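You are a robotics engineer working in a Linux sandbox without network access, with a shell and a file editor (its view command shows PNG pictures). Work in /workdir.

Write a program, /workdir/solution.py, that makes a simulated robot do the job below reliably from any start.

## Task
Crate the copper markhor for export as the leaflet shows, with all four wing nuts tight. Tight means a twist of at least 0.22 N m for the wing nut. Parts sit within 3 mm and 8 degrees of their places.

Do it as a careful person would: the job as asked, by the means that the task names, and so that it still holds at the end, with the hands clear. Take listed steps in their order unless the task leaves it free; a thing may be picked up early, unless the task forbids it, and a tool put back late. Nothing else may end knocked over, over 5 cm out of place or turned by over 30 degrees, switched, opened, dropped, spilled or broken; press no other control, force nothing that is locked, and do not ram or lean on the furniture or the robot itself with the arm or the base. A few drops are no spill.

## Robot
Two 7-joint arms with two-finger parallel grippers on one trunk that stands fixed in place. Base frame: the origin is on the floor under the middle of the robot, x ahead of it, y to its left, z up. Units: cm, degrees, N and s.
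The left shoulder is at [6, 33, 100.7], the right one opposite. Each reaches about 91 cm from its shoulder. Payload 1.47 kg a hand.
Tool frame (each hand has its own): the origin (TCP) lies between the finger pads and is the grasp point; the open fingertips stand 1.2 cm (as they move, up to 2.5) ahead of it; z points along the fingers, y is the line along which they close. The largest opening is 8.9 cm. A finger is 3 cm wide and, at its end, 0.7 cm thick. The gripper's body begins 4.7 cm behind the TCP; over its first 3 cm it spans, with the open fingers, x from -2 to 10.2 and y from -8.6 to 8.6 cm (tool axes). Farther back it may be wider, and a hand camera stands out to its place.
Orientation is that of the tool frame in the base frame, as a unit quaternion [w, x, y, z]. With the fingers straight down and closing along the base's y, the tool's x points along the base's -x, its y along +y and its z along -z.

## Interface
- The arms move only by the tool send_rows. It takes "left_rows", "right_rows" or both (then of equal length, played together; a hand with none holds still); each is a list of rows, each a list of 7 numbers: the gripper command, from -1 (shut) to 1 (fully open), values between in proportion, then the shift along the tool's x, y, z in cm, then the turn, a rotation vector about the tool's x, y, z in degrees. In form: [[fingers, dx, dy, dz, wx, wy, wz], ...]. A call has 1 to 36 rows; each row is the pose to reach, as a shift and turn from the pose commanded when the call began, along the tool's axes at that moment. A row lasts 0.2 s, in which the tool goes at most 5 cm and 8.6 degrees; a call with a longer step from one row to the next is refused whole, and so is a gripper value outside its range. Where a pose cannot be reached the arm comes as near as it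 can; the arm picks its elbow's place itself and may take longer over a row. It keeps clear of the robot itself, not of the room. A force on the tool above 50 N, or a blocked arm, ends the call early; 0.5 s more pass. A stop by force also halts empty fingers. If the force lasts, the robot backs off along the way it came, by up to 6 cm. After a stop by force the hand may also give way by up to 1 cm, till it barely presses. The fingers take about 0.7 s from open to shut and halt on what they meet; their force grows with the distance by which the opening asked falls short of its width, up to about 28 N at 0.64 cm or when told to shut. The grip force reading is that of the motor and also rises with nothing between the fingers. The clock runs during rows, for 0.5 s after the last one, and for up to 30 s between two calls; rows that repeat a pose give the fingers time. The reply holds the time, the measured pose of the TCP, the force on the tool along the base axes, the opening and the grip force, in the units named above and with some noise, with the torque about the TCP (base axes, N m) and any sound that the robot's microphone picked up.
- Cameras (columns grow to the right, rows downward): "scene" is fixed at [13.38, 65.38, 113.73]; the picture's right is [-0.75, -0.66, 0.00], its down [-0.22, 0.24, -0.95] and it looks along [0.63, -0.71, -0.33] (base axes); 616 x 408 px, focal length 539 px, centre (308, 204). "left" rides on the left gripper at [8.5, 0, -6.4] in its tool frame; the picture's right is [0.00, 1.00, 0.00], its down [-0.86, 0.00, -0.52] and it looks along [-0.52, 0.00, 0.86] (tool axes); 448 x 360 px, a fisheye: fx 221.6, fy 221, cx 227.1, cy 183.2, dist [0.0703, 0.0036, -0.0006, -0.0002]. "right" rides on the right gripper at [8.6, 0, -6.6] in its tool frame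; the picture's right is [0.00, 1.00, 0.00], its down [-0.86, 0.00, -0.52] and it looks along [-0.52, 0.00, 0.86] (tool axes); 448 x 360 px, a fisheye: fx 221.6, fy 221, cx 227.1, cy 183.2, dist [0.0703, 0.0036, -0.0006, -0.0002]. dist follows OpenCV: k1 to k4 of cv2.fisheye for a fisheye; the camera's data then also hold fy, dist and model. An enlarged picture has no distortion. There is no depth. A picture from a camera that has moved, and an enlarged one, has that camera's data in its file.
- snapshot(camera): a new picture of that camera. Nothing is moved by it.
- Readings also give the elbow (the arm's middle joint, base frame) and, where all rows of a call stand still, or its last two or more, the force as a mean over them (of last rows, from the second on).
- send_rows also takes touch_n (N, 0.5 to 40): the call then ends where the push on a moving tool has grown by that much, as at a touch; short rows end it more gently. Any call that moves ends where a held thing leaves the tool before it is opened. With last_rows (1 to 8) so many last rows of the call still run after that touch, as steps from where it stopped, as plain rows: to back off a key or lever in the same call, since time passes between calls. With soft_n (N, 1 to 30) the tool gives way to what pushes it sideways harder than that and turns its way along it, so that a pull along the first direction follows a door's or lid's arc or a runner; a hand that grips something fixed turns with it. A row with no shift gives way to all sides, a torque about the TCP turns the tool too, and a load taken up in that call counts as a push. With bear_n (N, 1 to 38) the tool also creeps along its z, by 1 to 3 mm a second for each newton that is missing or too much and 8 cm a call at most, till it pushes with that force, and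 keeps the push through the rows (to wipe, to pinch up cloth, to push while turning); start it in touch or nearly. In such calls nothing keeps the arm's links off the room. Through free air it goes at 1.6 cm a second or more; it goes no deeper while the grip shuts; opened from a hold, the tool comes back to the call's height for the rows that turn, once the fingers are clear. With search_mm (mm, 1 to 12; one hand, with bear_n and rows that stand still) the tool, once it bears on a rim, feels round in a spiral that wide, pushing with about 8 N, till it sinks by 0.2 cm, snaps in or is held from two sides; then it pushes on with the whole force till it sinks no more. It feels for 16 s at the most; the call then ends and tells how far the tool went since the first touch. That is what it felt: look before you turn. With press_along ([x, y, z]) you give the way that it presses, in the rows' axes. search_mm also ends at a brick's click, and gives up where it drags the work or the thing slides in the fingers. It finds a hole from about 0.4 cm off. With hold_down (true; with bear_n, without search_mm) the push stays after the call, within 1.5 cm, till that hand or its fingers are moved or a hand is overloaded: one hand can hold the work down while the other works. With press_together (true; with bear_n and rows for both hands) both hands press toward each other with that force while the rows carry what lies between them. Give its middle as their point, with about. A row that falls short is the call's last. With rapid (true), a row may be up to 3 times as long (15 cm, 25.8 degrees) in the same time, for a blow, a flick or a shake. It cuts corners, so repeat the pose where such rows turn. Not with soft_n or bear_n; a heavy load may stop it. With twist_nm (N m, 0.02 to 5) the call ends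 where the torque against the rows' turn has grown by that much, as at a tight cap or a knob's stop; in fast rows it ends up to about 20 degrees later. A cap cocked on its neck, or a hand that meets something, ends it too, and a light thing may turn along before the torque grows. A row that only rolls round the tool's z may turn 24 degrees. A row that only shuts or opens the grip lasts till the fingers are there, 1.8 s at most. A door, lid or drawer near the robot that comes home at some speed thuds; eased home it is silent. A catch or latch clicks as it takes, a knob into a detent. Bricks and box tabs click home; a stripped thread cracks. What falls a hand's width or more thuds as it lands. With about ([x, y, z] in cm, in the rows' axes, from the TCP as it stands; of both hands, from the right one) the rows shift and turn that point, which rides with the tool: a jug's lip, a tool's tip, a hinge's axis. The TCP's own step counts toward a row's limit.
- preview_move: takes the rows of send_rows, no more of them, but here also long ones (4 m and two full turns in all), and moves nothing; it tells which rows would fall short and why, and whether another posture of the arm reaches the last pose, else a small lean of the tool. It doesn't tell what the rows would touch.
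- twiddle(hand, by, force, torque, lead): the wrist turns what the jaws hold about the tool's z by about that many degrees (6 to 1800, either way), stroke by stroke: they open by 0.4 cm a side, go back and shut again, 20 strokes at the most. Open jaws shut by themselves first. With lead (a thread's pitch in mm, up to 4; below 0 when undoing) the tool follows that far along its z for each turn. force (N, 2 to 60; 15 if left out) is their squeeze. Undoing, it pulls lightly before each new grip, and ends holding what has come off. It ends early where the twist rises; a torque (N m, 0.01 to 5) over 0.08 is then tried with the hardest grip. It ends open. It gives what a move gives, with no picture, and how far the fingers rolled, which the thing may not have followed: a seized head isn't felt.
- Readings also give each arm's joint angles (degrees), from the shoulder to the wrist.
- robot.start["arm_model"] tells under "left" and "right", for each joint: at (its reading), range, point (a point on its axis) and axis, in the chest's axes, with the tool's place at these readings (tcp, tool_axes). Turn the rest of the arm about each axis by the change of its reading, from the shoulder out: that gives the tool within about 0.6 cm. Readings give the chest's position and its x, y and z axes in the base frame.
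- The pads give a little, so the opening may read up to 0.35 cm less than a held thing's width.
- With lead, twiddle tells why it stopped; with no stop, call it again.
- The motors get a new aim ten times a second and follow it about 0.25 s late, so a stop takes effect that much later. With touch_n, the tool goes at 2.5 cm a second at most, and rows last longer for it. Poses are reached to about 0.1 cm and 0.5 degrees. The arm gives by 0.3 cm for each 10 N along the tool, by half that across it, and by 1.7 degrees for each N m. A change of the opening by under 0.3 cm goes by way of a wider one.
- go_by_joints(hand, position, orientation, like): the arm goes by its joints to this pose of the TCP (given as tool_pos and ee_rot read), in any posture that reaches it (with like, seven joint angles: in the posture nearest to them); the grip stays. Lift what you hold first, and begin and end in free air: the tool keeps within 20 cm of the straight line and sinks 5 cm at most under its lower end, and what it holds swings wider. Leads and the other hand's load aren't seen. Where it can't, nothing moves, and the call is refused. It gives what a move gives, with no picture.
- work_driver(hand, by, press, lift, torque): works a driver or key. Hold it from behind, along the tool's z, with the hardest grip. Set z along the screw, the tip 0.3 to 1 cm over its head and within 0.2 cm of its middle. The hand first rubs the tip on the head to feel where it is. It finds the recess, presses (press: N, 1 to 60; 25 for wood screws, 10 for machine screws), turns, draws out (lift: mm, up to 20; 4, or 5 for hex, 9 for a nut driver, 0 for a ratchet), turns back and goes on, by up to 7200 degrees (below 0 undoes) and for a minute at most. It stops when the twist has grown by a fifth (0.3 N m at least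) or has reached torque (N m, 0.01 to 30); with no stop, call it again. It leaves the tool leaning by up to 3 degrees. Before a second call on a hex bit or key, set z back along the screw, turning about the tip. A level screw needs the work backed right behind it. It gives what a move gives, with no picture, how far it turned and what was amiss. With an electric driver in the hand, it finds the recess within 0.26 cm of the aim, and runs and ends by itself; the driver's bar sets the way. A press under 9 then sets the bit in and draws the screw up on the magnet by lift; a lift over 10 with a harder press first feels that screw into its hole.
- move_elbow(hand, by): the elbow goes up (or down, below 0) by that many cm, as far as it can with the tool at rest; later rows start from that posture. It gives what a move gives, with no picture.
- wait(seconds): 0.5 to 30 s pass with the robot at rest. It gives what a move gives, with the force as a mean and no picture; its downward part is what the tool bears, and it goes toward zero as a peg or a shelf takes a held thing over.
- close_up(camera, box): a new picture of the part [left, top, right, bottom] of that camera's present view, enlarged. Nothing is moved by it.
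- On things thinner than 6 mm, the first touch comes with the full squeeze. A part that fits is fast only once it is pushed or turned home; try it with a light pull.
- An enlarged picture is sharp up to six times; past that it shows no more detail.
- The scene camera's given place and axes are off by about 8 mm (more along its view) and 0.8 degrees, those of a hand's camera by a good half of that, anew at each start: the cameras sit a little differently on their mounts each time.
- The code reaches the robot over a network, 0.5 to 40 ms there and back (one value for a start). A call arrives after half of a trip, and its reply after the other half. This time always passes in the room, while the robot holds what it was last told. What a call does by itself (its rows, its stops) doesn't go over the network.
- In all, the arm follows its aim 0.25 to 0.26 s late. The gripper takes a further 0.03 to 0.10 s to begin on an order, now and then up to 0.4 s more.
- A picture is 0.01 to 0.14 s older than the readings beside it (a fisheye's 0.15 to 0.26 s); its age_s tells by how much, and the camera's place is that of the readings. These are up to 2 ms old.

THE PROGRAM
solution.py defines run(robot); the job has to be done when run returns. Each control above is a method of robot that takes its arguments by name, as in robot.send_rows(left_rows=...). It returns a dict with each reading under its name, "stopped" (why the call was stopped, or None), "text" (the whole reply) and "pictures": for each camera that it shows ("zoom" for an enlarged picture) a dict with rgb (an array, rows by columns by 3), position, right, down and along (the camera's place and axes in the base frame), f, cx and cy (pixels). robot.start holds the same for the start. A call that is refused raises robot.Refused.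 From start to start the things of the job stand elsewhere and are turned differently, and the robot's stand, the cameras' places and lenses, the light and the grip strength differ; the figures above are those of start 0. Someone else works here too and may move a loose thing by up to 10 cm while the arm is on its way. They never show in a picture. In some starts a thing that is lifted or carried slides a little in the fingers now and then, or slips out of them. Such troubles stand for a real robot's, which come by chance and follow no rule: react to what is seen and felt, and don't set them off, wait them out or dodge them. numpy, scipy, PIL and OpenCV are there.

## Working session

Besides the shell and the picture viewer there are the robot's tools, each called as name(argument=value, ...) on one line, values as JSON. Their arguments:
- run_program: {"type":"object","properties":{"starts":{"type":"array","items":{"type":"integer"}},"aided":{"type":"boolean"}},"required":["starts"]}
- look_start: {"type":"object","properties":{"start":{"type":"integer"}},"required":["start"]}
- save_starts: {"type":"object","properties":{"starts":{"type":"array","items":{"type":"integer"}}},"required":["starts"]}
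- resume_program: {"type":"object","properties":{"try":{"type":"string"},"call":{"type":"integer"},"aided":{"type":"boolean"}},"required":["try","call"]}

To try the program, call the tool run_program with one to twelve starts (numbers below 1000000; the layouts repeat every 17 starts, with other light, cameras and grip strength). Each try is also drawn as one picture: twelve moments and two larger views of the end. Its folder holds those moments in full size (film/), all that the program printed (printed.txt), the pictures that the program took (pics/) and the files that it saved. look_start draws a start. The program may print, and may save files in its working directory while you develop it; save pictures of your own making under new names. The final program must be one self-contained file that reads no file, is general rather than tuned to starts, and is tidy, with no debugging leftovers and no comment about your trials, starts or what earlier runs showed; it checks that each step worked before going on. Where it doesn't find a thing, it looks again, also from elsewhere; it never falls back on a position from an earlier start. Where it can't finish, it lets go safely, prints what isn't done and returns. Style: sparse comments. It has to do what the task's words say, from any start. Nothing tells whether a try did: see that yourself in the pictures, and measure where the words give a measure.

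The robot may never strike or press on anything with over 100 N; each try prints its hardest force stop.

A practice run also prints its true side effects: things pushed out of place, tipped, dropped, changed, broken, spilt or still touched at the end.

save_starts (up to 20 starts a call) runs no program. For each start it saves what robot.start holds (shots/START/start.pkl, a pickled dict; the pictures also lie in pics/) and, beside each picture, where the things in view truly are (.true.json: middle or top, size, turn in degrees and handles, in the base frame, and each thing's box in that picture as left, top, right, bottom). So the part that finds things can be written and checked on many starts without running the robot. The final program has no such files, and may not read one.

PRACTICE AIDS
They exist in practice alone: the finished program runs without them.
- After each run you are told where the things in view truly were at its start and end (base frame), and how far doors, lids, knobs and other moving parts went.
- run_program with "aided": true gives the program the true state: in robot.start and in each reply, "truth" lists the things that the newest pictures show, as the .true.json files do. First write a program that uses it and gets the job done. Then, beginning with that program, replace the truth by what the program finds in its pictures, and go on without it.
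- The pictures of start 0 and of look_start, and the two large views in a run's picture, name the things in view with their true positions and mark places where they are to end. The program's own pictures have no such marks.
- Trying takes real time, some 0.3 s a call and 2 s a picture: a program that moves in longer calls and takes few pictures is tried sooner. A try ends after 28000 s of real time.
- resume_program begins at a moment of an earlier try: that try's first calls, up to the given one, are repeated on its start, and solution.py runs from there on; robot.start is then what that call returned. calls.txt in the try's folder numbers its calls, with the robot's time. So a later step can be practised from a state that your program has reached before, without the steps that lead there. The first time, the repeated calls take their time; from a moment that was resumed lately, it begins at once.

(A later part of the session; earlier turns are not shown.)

run_program(starts=[307,300,302,303,305,306,31,100])

```text
start 307: the program ran to its end; ended at 172 s after 168 calls; force stops 0; side effects: none; picture: runs/041_start307/film.png
truly, at the start (base frame, cm): foam bed middle [58.2, 3.6, 75.6], turned -89.0 degrees; copper markhor miniature middle [56.1, -9.0, 76.0], turned 2.0 degrees; grooved post middle [57.6, 18.8, 77.7], turned -113.0 degrees; grooved post middle [69.0, 14.6, 77.7], turned -87.0 degrees; grooved post middle [66.4, 19.5, 77.7], turned -51.0 degrees; grooved post middle [58.3, 11.1, 77.7], turned -65.0 degrees; long slat middle [72.3, 28.1, 75.8], turned -82.0 degrees; long slat middle [77.0, 25.0, 75.8], turned -90.0 degrees; long slat middle [80.5, 25.0, 75.8], turned -90.0 degrees; long slat middle [84.0, 25.0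, 75.8], turned -90.0 degrees; short slat middle [56.0, 31.5, 75.8], turned -90.0 degrees; short slat middle [59.5, 31.5, 75.8], turned -90.0 degrees; short slat middle [63.0, 31.5, 75.8], turned -90.0 degrees; short slat middle [66.5, 31.5, 75.8], turned -90.0 degrees; crate lid middle [75.1, -32.7, 75.2], turned -114.0 degrees; wing nut middle [55.7, -25.4, 74.9], turned -124.0 degrees
truly, at the end (base frame, cm): foam bed middle [75.7, -5.0, 77.8], turned -90.0 degrees; copper markhor miniature middle [75.6, -5.5, 79.6], turned 0.0 degrees; grooved post middle [57.6, 18.8, 77.7], turned -113.0 degrees; grooved post middle [69.0, 14.6, 77.7], turned -87.0 degrees; grooved post middle [66.4, 19.5, 77.7], turned -51.0 degrees; grooved post middle [58.3, 11.1, 77.7], turned -65.0 degrees; long slat middle [72.3, 28.1, 75.8], turned -82.0 degrees; long slat middle [77.0, 25.0, 75.8], turned -90.0 degrees; long slat middle [80.5, 25.0, 75.8], turned -90.0 degrees; long slat middle [84.0, 25.0, 75.8], turned -90.0 degrees; short slat middle [56.0, 31.5, 75.8], turned -90.0 degrees; short slat middle [59.5, 31.5, 75.8], turned -90.0 degrees; short slat middle [63.0, 31.5, 75.8], turned -90.0 degrees; short slat middle [66.5, 31.5, 75.8], turned -90.0 degrees; crate lid middle [75.1, -32.7, 75.2], turned -114.0 degrees; wing nut middle [55.7, -25.4, 74.9], turned -124.0 degrees

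start 300: the program ran to its end; ended at 191 s after 162 calls; force stops 0; side effects: none; picture: runs/041_start300/film.png
truly, at the start (base frame, cm): foam bed middle [58.2, 2.5, 75.6], turned -71.0 degrees; copper markhor miniature middle [59.8, -14.1, 76.0], turned 5.0 degrees; grooved post middle [57.0, 18.5, 77.7], turned -109.0 degrees; grooved post middle [71.1, 13.3, 77.7], turned -99.0 degrees; grooved post middle [68.0, 19.0, 77.7], turned -63.0 degrees; grooved post middle [58.3, 11.2, 77.7], turned -102.0 degrees; long slat middle [73.5, 25.0, 75.8], turned -90.0 degrees; long slat middle [77.1, 28.9, 75.8], turned -89.0 degrees; long slat middle [87.3, 25.5, 75.8], turned -86.0 degrees; long slat middle [84.0, 25.0, 75.8], turned -90.0 degrees; short slat middle [56.0, 31.5, 75.8], turned -90.0 degrees; short slat middle [59.5, 31.5, 75.8], turned -90.0 degrees; short slat middle [63.0, 31.5, 75.8], turned -90.0 degrees; short slat middle [66.5, 31.5, 75.8], turned -90.0 degrees; crate lid middle [74.4, -40.0, 75.2], turned -88.0 degrees; wing nut middle [57.6, -25.8, 74.9], turned -69.0 degrees
truly, at the end (base frame, cm): foam bed middle [75.5, -5.0, 77.8], turned -90.0 degrees; copper markhor miniature middle [75.4, -5.6, 79.6], turned 0.0 degrees; grooved post middle [57.0, 18.5, 77.7], turned -109.0 degrees; grooved post middle [71.1, 13.3, 77.7], turned -99.0 degrees; grooved post middle [68.0, 19.0, 77.7], turned -63.0 degrees; grooved post middle [58.3, 11.2, 77.7], turned -102.0 degrees; long slat middle [73.5, 25.0, 75.8], turned -90.0 degrees; long slat middle [77.1, 28.9, 75.8], turned -89.0 degrees; long slat middle [87.3, 25.5, 75.8], turned -86.0 degrees; long slat middle [84.0, 25.0, 75.8], turned -90.0 degrees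; short slat middle [56.0, 31.5, 75.8], turned -90.0 degrees; short slat middle [59.5, 31.5, 75.8], turned -90.0 degrees; short slat middle [63.0, 31.5, 75.8], turned -90.0 degrees; short slat middle [66.5, 31.5, 75.8], turned -90.0 degrees; crate lid middle [74.4, -40.0, 75.2], turned -88.0 degrees; wing nut middle [57.6, -25.8, 74.9], turned -69.0 degrees
Setback: the right arm did not get where it was sent.

start 302: the program ran to its end; ended at 250 s after 190 calls; force stops 0; side effects: none; picture: runs/041_start302/film.png
truly, at the start (base frame, cm): foam bed middle [59.3, 4.4, 75.6], turned -74.0 degrees; copper markhor miniature middle [59.2, -14.0, 76.0], turned 6.0 degrees; grooved post middle [52.4, 19.0, 77.7], turned -89.0 degrees; grooved post middle [69.3, 11.5, 77.7], turned -110.0 degrees; grooved post middle [63.5, 19.3, 77.7], turned -97.0 degrees; grooved post middle [68.7, 18.0, 77.7], turned -100.0 degrees; long slat middle [73.9, 27.1, 75.8], turned -86.0 degrees; long slat middle [88.0, 27.1, 75.8], turned -81.0 degrees; long slat middle [76.9, 30.3, 75.8], turned -91.0 degrees; long slat middle [84.0, 25.0, 75.8], turned -90.0 degrees; short slat middle [56.0, 31.5, 75.8], turned -90.0 degrees; short slat middle [59.5, 31.5, 75.8], turned -90.0 degrees; short slat middle [63.0, 31.5, 75.8], turned -90.0 degrees; short slat middle [66.5, 31.5, 75.8], turned -90.0 degrees; crate lid middle [76.8, -38.2, 75.2], turned -106.0 degrees; wing nut middle [57.8, -25.9, 74.9], turned -64.0 degrees
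truly, at the end (base frame, cm): foam bed middle [75.6, -4.9, 77.8], turned -90.0 degrees; copper markhor miniature middle [75.6, -5.6, 79.6], turned 0.0 degrees; grooved post middle [52.4, 19.0, 77.7], turned -89.0 degrees; grooved post middle [69.3, 11.5, 77.7], turned -110.0 degrees; grooved post middle [63.5, 19.3, 77.7], turned -97.0 degrees; grooved post middle [68.7, 18.0, 77.7], turned -100.0 degrees; long slat middle [73.9, 27.1, 75.8], turned -86.0 degrees; long slat middle [88.0, 27.1, 75.8], turned -81.0 degrees; long slat middle [76.9, 30.3, 75.8], turned -91.0 degrees; long slat middle [84.0, 25.0, 75.8], turned -90.0 degrees; short slat middle [56.0, 31.5, 75.8], turned -90.0 degrees; short slat middle [59.5, 31.5, 75.8], turned -90.0 degrees; short slat middle [63.0, 31.5, 75.8], turned -90.0 degrees; short slat middle [66.5, 31.5, 75.8], turned -90.0 degrees; crate lid middle [76.8, -38.2, 75.2], turned -106.0 degrees; wing nut middle [57.8, -25.9, 74.9], turned -64.0 degrees

start 303: the program ran to its end; ended at 186 s after 143 calls; force stops 0; side effects: none; picture: runs/041_start303/film.png
truly, at the start (base frame, cm): foam bed middle [60.2, 4.8, 75.6], turned -88.0 degrees; copper markhor miniature middle [60.1, -8.1, 76.0], turned -5.0 degrees; grooved post middle [57.9, 20.2, 77.7], turned -84.0 degrees; grooved post middle [73.0, 9.5, 77.7], turned -97.0 degrees; grooved post middle [66.9, 20.8, 77.7], turned -75.0 degrees; grooved post middle [58.7, 14.3, 77.7], turned -109.0 degrees; long slat middle [72.4, 21.2, 75.8], turned -103.0 degrees; long slat middle [77.0, 25.0, 75.8], turned -90.0 degrees; long slat middle [86.3, 23.5, 75.8], turned -90.0 degrees; long slat middle [84.0, 25.0, 75.8], turned -90.0 degrees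; short slat middle [56.0, 31.5, 75.8], turned -90.0 degrees; short slat middle [59.5, 31.5, 75.8], turned -90.0 degrees; short slat middle [63.0, 31.5, 75.8], turned -90.0 degrees; short slat middle [66.5, 31.5, 75.8], turned -90.0 degrees; crate lid middle [71.5, -33.5, 75.2], turned -92.0 degrees; wing nut middle [60.2, -26.3, 74.9], turned -78.0 degrees
truly, at the end (base frame, cm): foam bed middle [75.5, -4.9, 77.8], turned -90.0 degrees; copper markhor miniature middle [52.3, -4.6, 75.5], turned 72.0 degrees; grooved post middle [57.9, 20.2, 77.7], turned -84.0 degrees; grooved post middle [73.0, 9.5, 77.7], turned -97.0 degrees; grooved post middle [66.9, 20.8, 77.7], turned -75.0 degrees; grooved post middle [58.7, 14.3, 77.7], turned -109.0 degrees; long slat middle [72.4, 21.2, 75.8], turned -103.0 degrees; long slat middle [77.0, 25.0, 75.8], turned -90.0 degrees; long slat middle [86.3, 23.5, 75.8], turned -90.0 degrees; long slat middle [84.0, 25.0, 75.8], turned -90.0 degrees; short slat middle [56.0, 31.5, 75.8], turned -90.0 degrees; short slat middle [59.5, 31.5, 75.8], turned -90.0 degrees; short slat middle [63.0, 31.5, 75.8], turned -90.0 degrees; short slat middle [66.5, 31.5, 75.8], turned -90.0 degrees; crate lid middle [71.5, -33.5, 75.2], turned -92.0 degrees; wing nut middle [60.2, -26.3, 74.9], turned -78.0 degrees
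Setback: the right arm did not get where it was sent.
Setback: the right arm did not get where it was sent.
Setback: the right arm did not get where it was sent.
Setback: the right arm did not get where it was sent.
Setback: the right arm did not get where it was sent.
FAILED dev stop

start 305: the program ran to its end; ended at 206 s after 181 calls; force stops 0; side effects: none; picture: runs/041_start305/film.png
truly, at the start (base frame, cm): foam bed middle [57.0, 6.3, 75.6], turned -84.0 degrees; copper markhor miniature middle [57.0, -7.6, 76.0], turned 2.0 degrees; grooved post middle [57.3, 20.9, 77.7], turned -87.0 degrees; grooved post middle [69.3, 15.3, 77.7], turned -78.0 degrees; grooved post middle [56.9, 12.5, 77.7], turned -91.0 degrees; grooved post middle [63.1, 14.6, 77.7], turned -104.0 degrees; long slat middle [73.5, 25.0, 75.8], turned -90.0 degrees; long slat middle [77.0, 25.0, 75.8], turned -90.0 degrees; long slat middle [90.0, 22.1, 75.8], turned -106.0 degrees; long slat middle [84.0, 25.0, 75.8], turned -90.0 degrees; short slat middle [56.0, 31.5, 75.8], turned -90.0 degrees; short slat middle [59.5, 31.5, 75.8], turned -90.0 degrees; short slat middle [63.0, 31.5, 75.8], turned -90.0 degrees; short slat middle [66.5, 31.5, 75.8], turned -90.0 degrees; crate lid middle [76.9, -37.1, 75.2], turned -66.0 degrees; wing nut middle [59.7, -24.0, 74.9], turned -75.0 degrees
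truly, at the end (base frame, cm): foam bed middle [75.6, -5.0, 77.8], turned -89.0 degrees; copper markhor miniature middle [75.5, -5.7, 79.6], turned 0.0 degrees; grooved post middle [57.3, 20.9, 77.7], turned -87.0 degrees; grooved post middle [69.3, 15.3, 77.7], turned -78.0 degrees; grooved post middle [56.9, 12.5, 77.7], turned -91.0 degrees; grooved post middle [63.1, 14.6, 77.7], turned -104.0 degrees; long slat middle [73.5, 25.0, 75.8], turned -90.0 degrees; long slat middle [77.0, 25.0, 75.8], turned -90.0 degrees; long slat middle [90.0, 22.1, 75.8], turned -106.0 degrees; long slat middle [84.0, 25.0, 75.8], turned -90.0 degrees; short slat middle [56.0, 31.5, 75.8], turned -90.0 degrees; short slat middle [59.5, 31.5, 75.8], turned -90.0 degrees; short slat middle [63.0, 31.5, 75.8], turned -90.0 degrees; short slat middle [66.5, 31.5, 75.8], turned -90.0 degrees; crate lid middle [76.9, -37.1, 75.2], turned -66.0 degrees; wing nut middle [59.7, -24.0, 74.9], turned -75.0 degrees
Setback: the right arm did not get where it was sent.

start 306: the program ran to its end; ended at 226 s after 194 calls; force stops 0; side effects: none; picture: runs/041_start306/film.png
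truly, at the start (base frame, cm): foam bed middle [59.7, 5.6, 75.6], turned -99.0 degrees; copper markhor miniature middle [60.2, -9.6, 76.0], turned 9.0 degrees; grooved post middle [55.4, 22.3, 77.7], turned -68.0 degrees; grooved post middle [67.2, 19.1, 77.7], turned -64.0 degrees; grooved post middle [69.4, 13.8, 77.7], turned -74.0 degrees; grooved post middle [57.6, 12.8, 77.7], turned -64.0 degrees; long slat middle [73.5, 25.0, 75.8], turned -90.0 degrees; long slat middle [77.0, 25.0, 75.8], turned -90.0 degrees; long slat middle [80.5, 25.0, 75.8], turned -90.0 degrees; long slat middle [86.1, 18.8, 75.8], turned -73.0 degrees; short slat middle [56.0, 31.5, 75.8], turned -90.0 degrees; short slat middle [59.5, 31.5, 75.8], turned -90.0 degrees; short slat middle [63.0, 31.5, 75.8], turned -90.0 degrees; short slat middle [66.5, 31.5, 75.8], turned -90.0 degrees; crate lid middle [72.8, -35.5, 75.2], turned -99.0 degrees; wing nut middle [61.1, -23.6, 74.9], turned -92.0 degrees
truly, at the end (base frame, cm): foam bed middle [75.5, -4.9, 77.8], turned 90.0 degrees; copper markhor miniature middle [75.4, -5.5, 79.6], turned 1.0 degrees; grooved post middle [55.4, 22.3, 77.7], turned -68.0 degrees; grooved post middle [67.2, 19.1, 77.7], turned -64.0 degrees; grooved post middle [69.4, 13.8, 77.7], turned -74.0 degrees; grooved post middle [57.6, 12.8, 77.7], turned -64.0 degrees; long slat middle [73.5, 25.0, 75.8], turned -90.0 degrees; long slat middle [77.0, 25.0, 75.8], turned -90.0 degrees; long slat middle [80.5, 25.0, 75.8], turned -90.0 degrees; long slat middle [86.1, 18.8, 75.8], turned -73.0 degrees; short slat middle [56.0, 31.5, 75.8], turned -90.0 degrees; short slat middle [59.5, 31.5, 75.8], turned -90.0 degrees; short slat middle [63.0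, 31.5, 75.8], turned -90.0 degrees; short slat middle [66.5, 31.5, 75.8], turned -90.0 degrees; crate lid middle [72.8, -35.5, 75.2], turned -99.0 degrees; wing nut middle [61.1, -23.6, 74.9], turned -92.0 degrees
Setback: the right arm did not get where it was sent.

start 31: the program ran to its end; ended at 242 s after 181 calls; force stops 0; side effects: none; picture: runs/041_start31/film.png
truly, at the start (base frame, cm): foam bed middle [60.2, 4.8, 75.6], turned -88.0 degrees; copper markhor miniature middle [60.1, -8.1, 76.0], turned -5.0 degrees; grooved post middle [57.9, 20.2, 77.7], turned -84.0 degrees; grooved post middle [73.0, 9.5, 77.7], turned -97.0 degrees; grooved post middle [66.9, 20.8, 77.7], turned -75.0 degrees; grooved post middle [58.7, 14.3, 77.7], turned -109.0 degrees; long slat middle [72.4, 21.2, 75.8], turned -103.0 degrees; long slat middle [77.0, 25.0, 75.8], turned -90.0 degrees; long slat middle [86.3, 23.5, 75.8], turned -90.0 degrees; long slat middle [84.0, 25.0, 75.8], turned -90.0 degrees; short slat middle [56.0, 31.5, 75.8], turned -90.0 degrees; short slat middle [59.5, 31.5, 75.8], turned -90.0 degrees; short slat middle [63.0, 31.5, 75.8], turned -90.0 degrees; short slat middle [66.5, 31.5, 75.8], turned -90.0 degrees; crate lid middle [71.5, -33.5, 75.2], turned -92.0 degrees; wing nut middle [60.2, -26.3, 74.9], turned -78.0 degrees
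truly, at the end (base frame, cm): foam bed middle [75.6, -5.0, 77.8], turned 90.0 degrees; copper markhor miniature middle [75.5, -5.5, 79.6], turned 1.0 degrees; grooved post middle [57.9, 20.2, 77.7], turned -84.0 degrees; grooved post middle [73.0, 9.5, 77.7], turned -97.0 degrees; grooved post middle [66.9, 20.8, 77.7], turned -75.0 degrees; grooved post middle [58.7, 14.3, 77.7], turned -109.0 degrees; long slat middle [72.4, 21.2, 75.8], turned -103.0 degrees; long slat middle [77.0, 25.0, 75.8], turned -90.0 degrees; long slat middle [86.3, 23.5, 75.8], turned -90.0 degrees; long slat middle [84.0, 25.0, 75.8], turned -90.0 degrees; short slat middle [56.0, 31.5, 75.8], turned -90.0 degrees; short slat middle [59.5, 31.5, 75.8], turned -90.0 degrees; short slat middle [63.0, 31.5, 75.8], turned -90.0 degrees; short slat middle [66.5, 31.5, 75.8], turned -90.0 degrees; crate lid middle [71.5, -33.5, 75.2], turned -92.0 degrees; wing nut middle [60.2, -26.3, 74.9], turned -78.0 degrees

start 100: the program ran to its end; ended at 203 s after 174 calls; force stops 0; side effects: none; picture: runs/041_start100/film.png
truly, at the start (base frame, cm): foam bed middle [57.6, 3.3, 75.6], turned -72.0 degrees; copper markhor miniature middle [58.4, -13.5, 76.0], turned 0.0 degrees; grooved post middle [53.5, 20.0, 77.7], turned -111.0 degrees; grooved post middle [68.5, 12.4, 77.7], turned -110.0 degrees; grooved post middle [61.9, 19.1, 77.7], turned -107.0 degrees; grooved post middle [58.2, 13.9, 77.7], turned -107.0 degrees; long slat middle [70.1, 24.8, 75.8], turned -89.0 degrees; long slat middle [72.9, 28.1, 75.8], turned -93.0 degrees; long slat middle [80.2, 22.3, 75.8], turned -87.0 degrees; long slat middle [84.1, 26.6, 75.8], turned -88.0 degrees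; short slat middle [56.0, 31.5, 75.8], turned -90.0 degrees; short slat middle [59.5, 31.5, 75.8], turned -90.0 degrees; short slat middle [63.0, 31.5, 75.8], turned -90.0 degrees; short slat middle [66.5, 31.5, 75.8], turned -90.0 degrees; crate lid middle [73.8, -31.7, 75.2], turned -84.0 degrees; wing nut middle [58.6, -25.0, 74.9], turned -58.0 degrees
truly, at the end (base frame, cm): foam bed middle [75.6, -5.0, 77.8], turned -90.0 degrees; copper markhor miniature middle [75.4, -5.5, 79.6], turned 0.0 degrees; grooved post middle [53.5, 20.0, 77.7], turned -111.0 degrees; grooved post middle [68.5, 12.4, 77.7], turned -110.0 degrees; grooved post middle [61.9, 19.1, 77.7], turned -107.0 degrees; grooved post middle [58.2, 13.9, 77.7], turned -107.0 degrees; long slat middle [70.1, 24.8, 75.8], turned -89.0 degrees; long slat middle [72.9, 28.1, 75.8], turned -93.0 degrees; long slat middle [80.2, 22.3, 75.8], turned -87.0 degrees; long slat middle [84.1, 26.6, 75.8], turned -88.0 degrees; short slat middle [56.0, 31.5, 75.8], turned -90.0 degrees; short slat middle [59.5, 31.5, 75.8], turned -90.0 degrees; short slat middle [63.0, 31.5, 75.8], turned -90.0 degrees; short slat middle [66.5, 31.5, 75.8], turned -90.0 degrees; crate lid middle [73.8, -31.7, 75.2], turned -84.0 degrees; wing nut middle [58.6, -25.0, 74.9], turned -58.0 degrees
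Setback: the right arm did not get where it was sent.
```

```bash
cd /workdir && ls runs | grep ^041 && for d in runs/041_*; do echo "=== $d"; grep -iE "OVERTURN|choose|examine|TROUBLE|out of reach" $d/notes.txt | cut -c1-220; done
```

```text
041_start100
041_start300
041_start302
041_start303
041_start305
041_start306
041_start307
041_start31
=== runs/041_start100
63 choose foam right <0.13 0.00 2.76|179.3 -0.0 15.7> <75.51 -5.07 76.05|0.0 0.0 -0.4> 0.69
105 choose markhor right <-3.25 4.28 1.23|-156.6 4.1 -78.0> <58.71 -5.00 77.31|-134.3 31.2 95.1> 0.63
117   ~ out of reach
117 TROUBLE the right arm did not get where it was sent
146 examine markhor 0.83 [58.14 -5.29 76.07] 6.45
146 choose markhor right <-2.29 4.37 1.21|179.3 -0.0 15.7> <75.54 -5.66 79.44|0.0 0.0 -0.4> 0.59
=== runs/041_start300
63 choose foam right <0.13 0.00 2.76|179.3 -0.0 15.7> <75.47 -5.03 76.01|0.0 0.0 -0.0> 0.69
92 choose markhor right <-3.25 4.28 1.23|-156.6 4.1 -78.0> <58.66 -4.96 77.26|-134.3 31.2 95.1> 0.59
104   ~ out of reach
104 TROUBLE the right arm did not get where it was sent
133 examine markhor 0.83 [58.07 -5.09 76.07] 6.44
133 choose markhor right <-2.29 4.37 1.21|179.3 -0.0 15.7> <75.51 -5.64 79.44|0.0 0.0 0.0> 0.63
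=== runs/041_start302
63 choose foam right <0.13 0.00 2.76|179.3 -0.0 15.7> <75.45 -5.00 76.04|0.0 0.0 -0.0> 0.67
107 choose markhor right <-3.17 4.27 1.27|-159.1 3.8 -72.5> <59.42 4.46 77.30|-134.3 31.2 95.1> 0.06
135 examine markhor 0.88 [56.64 5.55 75.83] 170.97
135 OVERTURN True
135 choose markhor left <-3.31 4.28 -1.24|-7.9 58.2 -4.2> <59.13 -14.11 77.33|-9.5 64.7 21.7> 0.69
162 examine markhor 0.84 [57.13 -14.46 76.18] 6.45
162 choose markhor right <-2.29 4.37 1.21|179.3 -0.0 15.7> <75.54 -5.55 79.39|0.0 0.0 -0.0> 0.70
=== runs/041_start303
63 choose foam right <-2.37 0.00 2.76|179.3 -0.0 15.7> <75.53 -5.05 76.02|0.0 0.0 0.5> 0.67
92 choose markhor right <-3.25 4.28 1.23|-156.6 4.1 -78.0> <58.72 -4.99 77.27|-134.3 31.2 95.1> 0.59
121 examine markhor 0.86 [56.56 -4.18 75.75] 171.10
121 OVERTURN True
121 choose markhor right <-3.33 4.29 -1.18|-7.8 62.2 -4.5> <58.43 -5.14 77.31|24.4 61.3 -31.7> 0.69
132   ~ out of reach
132 TROUBLE the right arm did not get where it was sent
137   ~ out of reach
137 TROUBLE the right arm did not get where it was sent
138   ~ out of reach
138 TROUBLE the right arm did not get where it was sent
139   ~ out of reach
139 TROUBLE the right arm did not get where it was sent
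140   ~ out of reach
140 TROUBLE the right arm did not get where it was sent
141   ~ out of reach
=== runs/041_start305
63 choose foam right <-3.37 0.00 2.76|179.3 -0.0 15.7> <75.47 -5.02 76.00|0.0 0.0 -0.1> 0.68
108 choose markhor right <-3.25 4.28 1.23|-156.6 4.1 -78.0> <58.67 -4.96 77.25|-134.3 31.2 95.1> 0.55
121   ~ out of reach
121 TROUBLE the right arm did not get where it was sent
150 examine markhor 0.85 [58.34 -5.06 76.06] 6.56
150 choose markhor right <-2.29 4.37 1.21|179.3 -0.0 15.7> <75.60 -5.64 79.42|0.0 0.0 -0.1> 0.61
=== runs/041_start306
63 choose foam right <0.13 0.00 2.76|179.3 -0.0 15.7> <75.46 -4.99 75.99|0.0 0.0 0.3> 0.65
118 choose markhor right <-3.25 4.28 1.23|-156.6 4.1 -78.0> <58.66 -4.93 77.24|-134.3 31.2 95.1> 0.65
132   ~ out of reach
132 TROUBLE the right arm did not get where it was sent
161 examine markhor 0.84 [57.79 -5.13 76.07] 6.57
161 choose markhor right <-2.29 4.37 1.21|179.3 -0.0 15.7> <75.39 -5.49 79.40|0.0 0.0 0.3> 0.62
=== runs/041_start307
63 choose foam right <-2.09 0.00 2.86|178.2 -0.0 25.1> <75.55 -4.95 76.03|0.0 0.0 0.2> 0.69
132 choose markhor right <-2.29 4.37 1.21|179.3 -0.0 15.7> <75.72 -5.54 79.34|0.0 0.0 0.3> 0.39
=== runs/041_start31
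63 choose foam right <-0.37 0.00 2.76|179.3 -0.0 15.7> <75.52 -5.00 76.01|0.0 0.0 -0.2> 0.59
95 choose markhor right <-3.25 4.28 1.23|-156.6 4.1 -78.0> <58.71 -4.94 77.26|-134.3 31.2 95.1> 0.63
123 examine markhor 0.88 [56.46 -3.82 75.85] 171.07
123 OVERTURN True
123 choose markhor right <-3.33 4.29 -1.18|-7.8 62.2 -4.5> <58.42 -5.09 77.29|24.4 61.3 -31.7> 0.68
150 examine markhor 0.86 [56.15 -3.18 76.14] 6.80
150 choose markhor right <-2.29 4.37 1.21|179.3 -0.0 15.7> <75.55 -5.55 79.34|0.0 0.0 -0.1> 0.62
```

```bash
cd /workdir && wc -l src/*.py && cat src/g_hands.py
```

```text
   208 src/a_geom.py
   120 src/b_parts.py
   188 src/c_vision.py
    82 src/d_find.py
   250 src/e_arm.py
   334 src/f_bench.py
   386 src/g_hands.py
   352 src/h_job.py
     8 src/i_run.py
    29 src/x_drop.py
    26 src/x_nut.py
    12 src/x_res.py
    16 src/x_survey.py
    99 src/z_dev.py
  2110 total
# ---------------------------------------------------------------- handling things

class Grip:
    """The tool's pose in a thing's axes. With a skew, the thing turns into the jaws as they shut."""

    def __init__(self, point, width, tilt=0, cost=0, spread=1.2, azimuth=0, lean=0, skew=None, lying=np.eye(4)):
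        self.width, self.opening, self.cost, self.skew = width, min(width + spread, OPEN), cost, skew
        self.hold = inverse(lying) @ moved(pointing(azimuth, tilt, lean), point) @ pose((0, 0, -fingertip(width)))
        self.aim = self.hold if skew is None else skew @ self.hold

    def slid(self, hold):
        """The nearest hold that the flat pads allow."""
        off = inverse(self.hold) @ hold
        return self.hold @ pose(off[:3, 3] * (1, 0, 1), turn_of(off) * (0, 1, 0))


def slat_grips(half):
    return [Grip((x, 0, 1.7), 0.59, 0, (half - x) / 30 + abs(lean) / 50 + less / 4, 1.4 + abs(lean) / 40 - less,
                 skew=pose((0, 0, 2.4), (lean, 0, 0)) @ pose((0, 0, -2.4)) if lean else None)
            for x in np.arange(half - 3.2, 0, -0.5) for lean in range(-48, 49, 4) for less in (0, 0.7)]


def edge_grips(half, sign):
    """Grips across the width of a slat that lies flat or aslant, which leave room for the other hand."""
    return [Grip((x, -sign * (0.24 - 1.5 * sine(abs(tilt)) + 1.3 * sine(abs(roll))), TIER / 2), 2.66, 0,
                 abs(x) / 30 + abs(tilt) / 40 + abs(roll) / 60, azimuth=tilt, lean=roll - 90 * sign)
            for x in np.arange(half - 7, 3 - half, -1) for tilt in (0, -12, 12) for roll in range(-20, 21, 10)]


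def wing_grips(tilts):
    """Grips across the wing tips of a nut that lies on its side."""
    return [Grip(apply(pose((0, 0, 1.1), (tilt - 90, 0, 0)), (0, 0.62 - (tilt - 90) / 150, 0.9)), 3.3, tilt,
                 azimuth=90, skew=flat(yaw=roll)) for tilt in tilts for roll in range(-20, 21, 5)]


def rump_grips(tilts, azimuths):
    """Grips from the rump to the hoof of a markhor that lies on its wrong flank."""
    return [Grip((2.3 - abs(tilt) / 90, 4.43, 0.3 + 1.5 * sine(abs(tilt))), 6.55, tilt, 0, 1.4, azimuth,
                 lying=MARKHOR_OVER) for tilt in tilts for azimuth in azimuths]


# For each kind: the usual hand, grips, the height from which it has to fit closely, how it may
# lie in the hand, the force that seats it, and how far it may end off (x, y, height, angle).
Handling = namedtuple("Handling", "side grips entry slack force limits")
HANDLING = {
    "foam": Handling("right", [Grip((x, 0, 0.4 + 1.5 * sine(tilt)), 5.6, tilt, abs(x - 0.4) / 20 + tilt / 200, 1.0)
                               for x in np.arange(-3.5, 4, 0.5) for tilt in (10, 16, 22, 28)],
                     FLOOR + 1, (0.5, 0.1, 0.5, 0.5, 5, 0.5), 4, (0.3, 0.3, 0.4, 7)),
    "markhor": Handling("right", [Grip((-1.95, 4.37, -0.96 + 1.5 * sine(tilt)), 6.5, tilt, abs(tilt - 16) / 100, 1.3,
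                                       azimuth) for tilt in (10, 16, 22) for azimuth in (0, 180)],
                        6.6, (0.5, 0.5, 0.5, 8, 8, 8), 2.5, (0.3, 0.3, 0.7, 7)),
    "post": Handling("left", [Grip((0, 0, 5.2), 2.58, tilt, tilt / 200) for tilt in (0, 8, 15, 22, 30)],
                     ROD_TOP, (0.3, 0.1, 0.3, 1, 3, 1), 5, (0.6, 0.6, 0.6, 7)),
    "long slat": Handling("left", slat_grips(8.6), LID_SEAT, (0.5, 0.1, 0.5, 2, 5, 0.7), 5, (1.5, 0.5, 0.6, 7)),
    "short slat": Handling("left", slat_grips(5.6), LID_SEAT, (0.5, 0.1, 0.5, 2, 5, 0.7), 5, (1.5, 0.5, 0.6, 7)),
    "lid": Handling("right", [Grip((3, 0, 1.1 + 1.5 * sine(abs(tilt)) + 2 * sine(abs(lean))), 2.72, tilt,
                                   abs(tilt) / 150 + abs(lean) / 40, 1.6, lean=lean)
                              for tilt in range(-30, 31, 10) for lean in range(-8, 9, 4)],
                    ROD_TOP, (0.3, 0.1, 0.3, 2, 4, 1), 5, (0.6, 0.6, 0.5, 7)),
    "wing nut": Handling("right", [Grip((0, 0, 0.35), 1.41)], ROD_TOP, NUT_SLACK, 4, (0.65, 0.6, 0.7, 180)),
}

# Grips with which a fallen or distant part is stood on a free spot, and its lean when it is let go.
RIGHTING = {
    "markhor": [(rump_grips([56, 60, 52], [180]), turn_of(pose(turn=(0, -113, 0)) @ MARKHOR_OVER)),
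                (rump_grips([0, 15, -15, 30, -30], [180, 0]), turn_of(MARKHOR_OVER))],
    "post": [([Grip((np.sign(tilt) * (1.1 - 1.5 * sine(90 - tilt)), 0, 4.5), 2.58, tilt, abs(tilt - 50) / 400)
               for tilt in (-45, -35, 50, 60)], (0, 0, 0))],
    "wing nut": [(wing_grips([90]), (-28, 0, 0)),
                 (wing_grips([106, 114, 122]), (-88, 0, 0)),
                 ([Grip((1.5 * sine(90 - tilt) - 0.5, 0, 0.12 + 1.5 * sine(tilt)), 1.41, tilt,
                        (tilt + abs(yaw)) / 200, 1.2 + abs(yaw) / 25, skew=flat(yaw=yaw))
                   for tilt in (0, 15, 30) for yaw in range(-50, 51, 25)], (0, 0, 0)),
                 ([Grip(apply(flat(yaw=90 + yaw), (1.5 * sine(90 - tilt) - 0.9, 0, 0.12 + 1.5 * sine(tilt))),
                        3.4 * sine(90 - yaw), tilt, (tilt + abs(yaw)) / 200, azimuth=90 + yaw)
                   for tilt in (20, 32) for yaw in range(-24, 25, 12)], (0, 0, 0))],
}

# A slat's way into the grooves: shift toward the hand, shift sideways, heights of the far and the near end.
SWEEP = [(0.12, -0.25, 0.35, 1.25), (0.12, -0.25, 0.05, 0.95), (0.12, 0.25, -0.55, 0.35),
         (0, 0.15, -0.8, 0.1), (0, -0.15, -1.25, -0.35), (0, 0, -1.6, -1.6)]

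ON_TOP = "lid", "wing nut"
Plan = namedtuple("Plan", "arm thing turn grip goal")


class Handler(Bench):
    def __init__(self, robot):
        super().__init__(robot)
        self.spots, self.misses = [], []

    def obstacles(self, but=None):
        """Balls (x, y, z, radius) along the edges of all things, and inside the loose ones."""
        parts = [(t.pose, t.shape.hull) for t in (Thing("bench", self.home), *self.things(but))]
        parts += [(t.pose, t.shape.core) for t in self.loose if t is not but]
        return np.concatenate([np.c_[apply(T, balls[:, :3]), balls[:, 3]] for T, balls in parts])

    def room(self, tool, width, balls):
        """The gap between the hand and the obstacles, at this pose and on its way there."""
        boxes = hand_boxes(width)
        gap = apply(tool, corners_of(boxes))[:, 2].min() - self.table + 0.1
        for T in *(lifted(tool, rise) for rise in (0, 1.5, 3, 5)), tool @ pose((0, 0, -4)):
            points = apply(inverse(T), balls[:, :3])
            near = ((points > (-7, -9, -25)) & (points < (12, 9, 4.5))).all(1)
            if near.any() and gap > -0.3:
                gap = min(gap, -(depth_in(points[near], boxes) + balls[near, 3]).max())
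        return gap

    def roomiest(self, arm, poses, hold, width, rise, balls):
        """The index of the pose at which the hand has most room, and that room; grips that failed count against it."""
        merits = [-9]
        for tool in (T @ hold for T in poses):
            cost = abs(arm.roll(tool)) / 3000 + 0.4 * sum(apart(tool, miss) < 1 for miss in self.misses)
            merits.append(min(self.room(tool, width, balls), 0.7) - cost if arm.can_take(tool, rise) else -9)
        return np.argmax(merits) - 1, max(merits)

    def choose(self, arms, thing, grips, goals, rise=2):
        """The best way for the first arm that can to take the thing to one of the goals."""
        best, plan, balls = -np.inf, None, self.obstacles(thing)
        starts = [thing.pose @ turn for turn in thing.shape.turns]
        for arm, grip in itertools.product(arms, sorted(grips, key=lambda grip: grip.cost)):
            if plan and (plan.arm is not arm or 0.7 - grip.cost <= best):
                break
            i, room = self.roomiest(arm, starts, grip.aim, grip.opening, 3, balls)
            if room > -0.15 and room - grip.cost > best:
                j, end_room = self.roomiest(arm, goals, grip.hold, grip.width + 0.9, rise, balls)
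                room = min(room, end_room + 0.2)
                if room > -0.15 and room - grip.cost > best:
                    best, plan = room - grip.cost, Plan(arm, thing, thing.shape.turns[i], grip, goals[j])
        plan and note("choose", thing.kind, plan.arm.side, plan.grip.aim, plan.goal, best + plan.grip.cost)  #D
        return plan

    def free_places(self, thing, rest):
        """Poses at which the thing has room on the table, on spots that are known to be flat."""
        balls = np.concatenate([apply(t.pose, np.r_[t.shape.hull[:, :3], t.shape.inner])
                                for t in (Thing("bench", self.home), *self.things(thing))])
        tree = cKDTree(balls[:, :2])
        places = [flat(*spot, self.table, yaw) @ rest for spot in self.spots for yaw in range(0, 360, 30)]
        hulls = [apply(T, thing.shape.hull[:, :3])[:, :2] for T in places]
        edge = self.home[0, 3] + TABLE_DEPTH[0]
        return [T for T, hull in zip(places, hulls) if min(tree.query(hull)[0].min(), hull[:, 0].min() - edge) > 2.5]

    def grasp(self, plan):
        arm, thing, turn, grip, _ = plan
        thing.pose = thing.pose @ turn
        self.park(self.other(arm))
        self.fly(arm, arm.reachable(thing.pose @ grip.aim @ pose((0, 0, -6))), grip.opening)
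        self.check(arm, thing)
        goal = thing.pose @ grip.aim
        before = goal @ pose((0, 0, -3))
        arm.travel(before)
        arm.settle(before, within=0.1)
        if arm.push(goal, 5) < 0.45:
            arm.jaws(0)
        note("gripped", thing.kind, arm.width, inverse(goal) @ arm.pose, arm.read("contact_force"))  #D
        if arm.grip > -1 or abs(arm.width - grip.width) > 0.15 + 0.1 * grip.width:
            self.misses.append(goal)
            arm.jaws(grip.opening)
            arm.go(before, 1.5)
            raise Trouble(f"the {thing.kind} was not gripped")
        arm.held, arm.clasp, arm.hold = thing, grip, grip.slid(grip.hold @ inverse(goal) @ arm.pose)

    def pick(self, plan):
        self.grasp(plan)
        plan.arm.travel(plan.arm.reachable(lifted(plan.arm.pose, 2.2)), 1.5)

    def carry(self, arm, goal):
        """Takes the held thing to the goal, no higher than it has to go."""
        thing, end = arm.held, goal @ arm.hold
        if norm((arm.pose - end)[:2, 3]) < 1 and norm(turn_of(inverse(end) @ arm.pose)) < 10:
            return arm.travel(end)
        load = np.r_[apply(inverse(arm.hold), thing.shape.hull[:, :3]), corners_of(hand_boxes(arm.width))]
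        balls, way, needs = self.obstacles(thing), [], []
        tree = cKDTree(balls[:, :2])
        for s in np.linspace(0, 1, 41):
            T = arm.between(arm.pose, end, s, max(s - 0.25, 0) / 0.75)
            T[2, 3] = self.table + 2.2 - (apply(T, load)[:, 2].min() - T[2, 3])
            T[0, 3] += max(self.home[0, 3] + TABLE_DEPTH[0] + 9 - T[0, 3], 0) * sine(180 * s) ** 0.5 * (s < 1)
            for _ in range(2):
                T = arm.reachable(T)
                points = apply(T, load)
                pairs = tree.sparse_distance_matrix(cKDTree(points[:, :2]), 2.5, output_type="ndarray")
                T = lifted(T, np.max(balls[pairs["i"], 2:].sum(1) + 1.3 - points[pairs["j"], 2], initial=0))
            way.append(T)
            needs.append(T[2, 3])
        needs = maximum_filter1d([max(needs[0], arm.pose[2, 3]), *needs[1:-1], max(needs[-1], end[2, 3])], 3)
        heights = np.minimum(np.maximum.accumulate(needs), np.maximum.accumulate(needs[::-1])[::-1])
        way = [arm.reachable(lifted(T, z - T[2, 3])) for T, z in zip(way, heights)]
        if way[0][2, 3] > arm.pose[2, 3] + 0.3:
            arm.travel(way[0], 3)
        arm.follow(way, 3)
        arm.arrived(way[-1])
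        if apart(arm.pose, end) > 0.3:
            arm.travel(end, 3)

    def release(self, arm, rise=3):
        if arm.held:
            arm.held.pose = arm.load
        arm.jaws(arm.width + 1)
        arm.travel(arm.reachable(lifted(arm.pose, rise)), 2)

    def set_down(self, arm, goal):
        thing = arm.held
        self.carry(arm, lifted(goal, 1.2))
        arm.push(lifted(goal @ arm.hold, -0.3), 3)
        self.release(arm)
        thing.pose, thing.strayed = goal, True

    def let_go(self, arm):
        """Puts down what the hand holds, on a free spot if it can, and rises."""
        if arm.held in self.loose:
            places = self.free_places(arm.held, standing(arm.held.kind))
            index, room = self.roomiest(arm, places, arm.hold, arm.width + 1, 2, self.obstacles(arm.held))
            if room > -0.15:
                self.set_down(arm, places[index])
        if arm.held:
            arm.push(lifted(arm.pose, self.table + 2.5 - arm.pose[2, 3]), 4)
        if arm.grip == -1 and arm.width > 0.15:
            self.release(arm)
        self.rise(arm)

    def hand_over(self, slat, goals, rise):
        """Takes a slat that lies flat by its edges and passes it to the other hand; gives that hand's plan."""
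        half = slat.shape.bounds[1, 0]
        grip = Grip((half - 3.2, 0, 1.7), 0.59, spread=2)
        nearer = self.nearer_arm(slat.middle)
        for giver in nearer, self.other(nearer):
            taker = self.other(giver)
            meeting = pose(self.crate[:3, 3] + (2, 21 * giver.sign, 13), (45 * giver.sign, 0, 0))
            first = self.choose([giver], slat, edge_grips(half, giver.sign), [meeting], 0)
            index, room = self.roomiest(taker, goals, grip.hold, grip.width + 0.9, rise, self.obstacles(slat))
            if first and room > -0.35:
                second = Plan(taker, slat, np.eye(4), grip, goals[index])
                self.pick(first)
                self.carry(giver, meeting)
                slat.pose = giver.load
                self.fly(taker, slat.pose @ grip.hold @ pose((0, 0, -14)))
                self.grasp(second)
                giver.jaws(giver.width + 1.5)
                giver.travel(giver.pose @ pose((0, 0, -7)), 2)
                self.park(giver)
                return second

    def stand_up(self, thing):
        """Moves a part that cannot be used as it lies to a free spot, upright; tells whether there was a way."""
        nearer, ways, balls = self.nearer_arm(thing.middle), RIGHTING.get(thing.kind, []), self.obstacles(thing)
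        arms = nearer, self.other(nearer)
        for grips, lean in ways:
            rest = thing.shape.resting(lean)
            places = self.free_places(thing, rest)
            if tilt_of(rest) > 150:
                # Still upside down: it has to lie ready for the grip that rolls it over.
                grip = ways[0][0][0]
                places = [T for T in places for arm in arms if abs(arm.roll(T @ grip.aim)) < 30
                          and self.roomiest(arm, [T], grip.aim, grip.opening, 3, balls)[1] > 0.2]
            plan = self.choose(arms, thing, grips, places)
            if plan:
                self.pick(plan)
                self.set_down(plan.arm, plan.goal)
                thing.pose = plan.goal @ inverse(rest)
                if any(lean):
                    self.loose.remove(thing)
                    self.examine(plan.arm, thing)
                return True
        return False

    def hook(self, arm, thing, point, way):
        """A pose with the shut fingers behind this point of the thing, and a free stroke along the way."""
        catch = Thing("handle", thing.pose) if thing.kind == "lid" else thing
        line = point - np.arange(1, 18, 0.3)[:, None] * unit(way)
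        bottom = max(apply(catch.pose, catch.shape.body)[:, 2].min(), self.table) + 0.12
        everything, others = self.obstacles(), self.obstacles(thing)
        slants = (0, 0), (15, 0), (30, 0), (10, 25), (10, -25), (45, 0), (10, 42), (10, -42), (54, 0)
        for gap, slant, yaw in itertools.product((2.2, 3.5, 5), slants, (0, 30, -30, 60, -60, 90, -90)):
            tool = moved(pointing(yaw, *slant), line[np.argmax(catch.gap(line) > gap)]) @ pose((0, 0, -fingertip(0)))
            tool = lifted(tool, bottom - apply(tool, corners_of(gripper_boxes(0)))[:, 2].min())
            stroke = way + (gap - 1.2) * unit(way)
            if (arm.can_take(tool, 4) and all(apart(tool, miss) > 1 for miss in self.misses)
                    and self.room(tool, 0, everything) > 0.1
                    and all(self.room(moved(tool, step), 0, others) > 0.1 for step in along((0, 0, 0), stroke, 1))):
                return tool, stroke

    def shoves(self, arm, thing):
        """Where to push a part, which way, and where it would end; those that bring it near and free come first."""
        tree, haven = cKDTree(self.obstacles(thing)[:, :2]), self.home[:3, 3] + (-14, 27 * arm.sign, 0)
        hull, length = thing.shape.hull[:, :3], thing.pose[:3, 0] * thing.shape.bounds[1, 0]
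        farthest, shoves = max(norm(thing.middle - arm.shoulder), 78), []
        for yaw, end in itertools.product(range(0, 360, 20), (0, -0.7, 0.7) if "slat" in thing.kind else (0,)):
            way = apply(flat(yaw=yaw), (5, 0, 0))
            turn = np.degrees(np.cross(length, way)[2] / norm(length) ** 2) * end * 1.15
            shift, centred = way * (1 - 0.8 * abs(end)), moved(thing.pose, -thing.middle)
            path = [flat(*(thing.middle + s * shift), s * turn) @ centred for s in (0.3, 0.6, 1)]
            gaps = [tree.query(apply(T, hull)[:, :2])[0].min() for T in path]
            if norm(apply(path[-1], thing.shape.middle) - arm.shoulder) < farthest and (not end or abs(turn) > 22):
                drawback = norm(apply(path[-1], hull) - haven).min() / 2 - np.minimum(gaps, 4).sum()
                shoves.append((drawback, thing.middle + end * length, way, path[-1]))
        return [shove[1:] for shove in sorted(shoves, key=lambda shove: shove[0])]

    def pull(self, thing):
        """Draws a part to where it is nearer and has more room."""
        arm = self.nearer_arm(thing.middle)
        for point, way, result in self.shoves(arm, thing)[:16]:
            if hook := self.hook(arm, thing, point, way):
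                tool, stroke = hook
                self.park(self.other(arm))
                self.fly(arm, lifted(tool, 2), 0)
                arm.push(tool, 3)
                arm.go(moved(arm.pose, stroke), 0.4, touch_n=8)
                note("pulled", way, tool, arm.pose[:3, 3] - tool[:3, 3], arm.read("contact_force"))  #D
                arm.travel(moved(arm.pose, (0, 0, 1) - unit(way)), 1)
                self.misses.append(tool)
                thing.pose = result
                self.loose.remove(thing)
                return self.hunt(thing.middle, [thing])
        raise Trouble(f"the {thing.kind} is out of reach")

    def measure_held(self, arm, close, rod=None):
        """Measures the crate, and how the tool now sits on the thing that it holds."""
        thing, arm.hold = arm.held, arm.clasp.slid(arm.hold)
        thing.pose = arm.load
        views = self.both_views(arm, thing, close)
        if rod is not None:
            self.find_rod(views[0], self.crate @ rod, thing)
        pitched = [arm.pose @ pose(turn=(0, sign * pitch, 0)) @ inverse(arm.hold)
                   for pitch in (5, 10, 16, 24) for sign in SIGNS]
        if not self.sight(thing, views, HANDLING[thing.kind].slack, pitched):
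            raise Trouble(f"the {thing.kind} is not seen in the hand")
        arm.hold = inverse(thing.pose) @ arm.pose

    def sits(self, thing, place):
        off = thing.shape.misfit(thing.pose, self.crate @ place)
        norm(off[:2]) < 3 and note("  off", thing.kind, off)  #D
        return (off < HANDLING[thing.kind].limits).all()

    def thread(self, arm, mouth, side):
        """Dips a slat's far end and sweeps each end in turn over its groove; tells whether both went in."""
        slat = arm.held
        half = slat.shape.bounds[1, 0]
        way = [mouth @ pose((u, side * v, (far + near) / 2), (0, np.degrees((far - near) / 2 / half), 0)) @ arm.hold
               for u, v, far, near in SWEEP]
        arm.settle(way[0], apply(inverse(arm.hold), (-half, 0, 0)), 0.08)
        if arm.follow(way[1:], 0.25, touch_n=6):
            note("first sweep", inverse(mouth) @ arm.load, arm.read("contact_force"))  #D
            arm.follow(way[4:], 0.25, touch_n=6)
        note("swept", inverse(mouth) @ arm.load, arm.read("contact_force"))  #D
        self.measure_held(arm, close=True)
        ends = apply(inverse(mouth) @ slat.pose, [(-half, 0, 0), (half, 0, 0)])
        note("ends", ends)  #D
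        return (ends[:, 2] < -0.3).all() and (abs(ends[:, 1]) < 0.6).all()

    def lower(self, arm, goal, force, search):
        """Lowers the held thing to the goal, feeling for the hole where it is told to; tells whether it got there."""
        below = lifted(goal @ arm.hold, -0.5)
        for _ in range(3):
            arm.push(below, force)
            left = (arm.pose - below)[2, 3] - 0.5
            note("down", inverse(goal) @ arm.load, arm.read("contact_force"))  #D
            if left < 0.25 or not search or not arm.feel_in(3, 3):
                break
        return left < 0.25 or not search and left < 0.6 and arm.push(below, 2 * force) < 0.85

    def seat(self, arm, place):
        """Brings the held thing into its place."""
        thing = arm.held
        kind, handling = thing.kind, HANDLING[thing.kind]
        drop = handling.entry - place[2, 3]
        hover, rod = (drop + 1.3, flat(*place[:2, 3])) if kind == "wing nut" else (drop + 0.8, None)
        for side in 1, -1, 1, -1, 1:
            self.carry(arm, lifted(self.crate @ place, hover))
            self.measure_held(arm, kind in ON_TOP, rod)
            goal = self.crate @ place
            if "slat" in kind:
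                entered = self.thread(arm, lifted(goal, drop), side)
                down = entered and self.lower(arm, flat(*thing.pose[:2, 3], goal[2, 3], yaw_of(thing.pose)), 5, False)
            else:
                arm.settle(lifted(goal @ arm.hold, drop + 0.4), inverse(arm.hold)[:3, 3])
                down = self.lower(arm, goal, handling.force, search=handling.entry == ROD_TOP)
            if down and kind in ON_TOP:
                self.measure_held(arm, close=True)
                down = self.sits(thing, place)
            if down:
                return
            arm.travel(lifted(arm.pose, goal[2, 3] + hover - arm.load[2, 3]), 1.5)
        raise Trouble(f"the {kind} does not go into its place")
```

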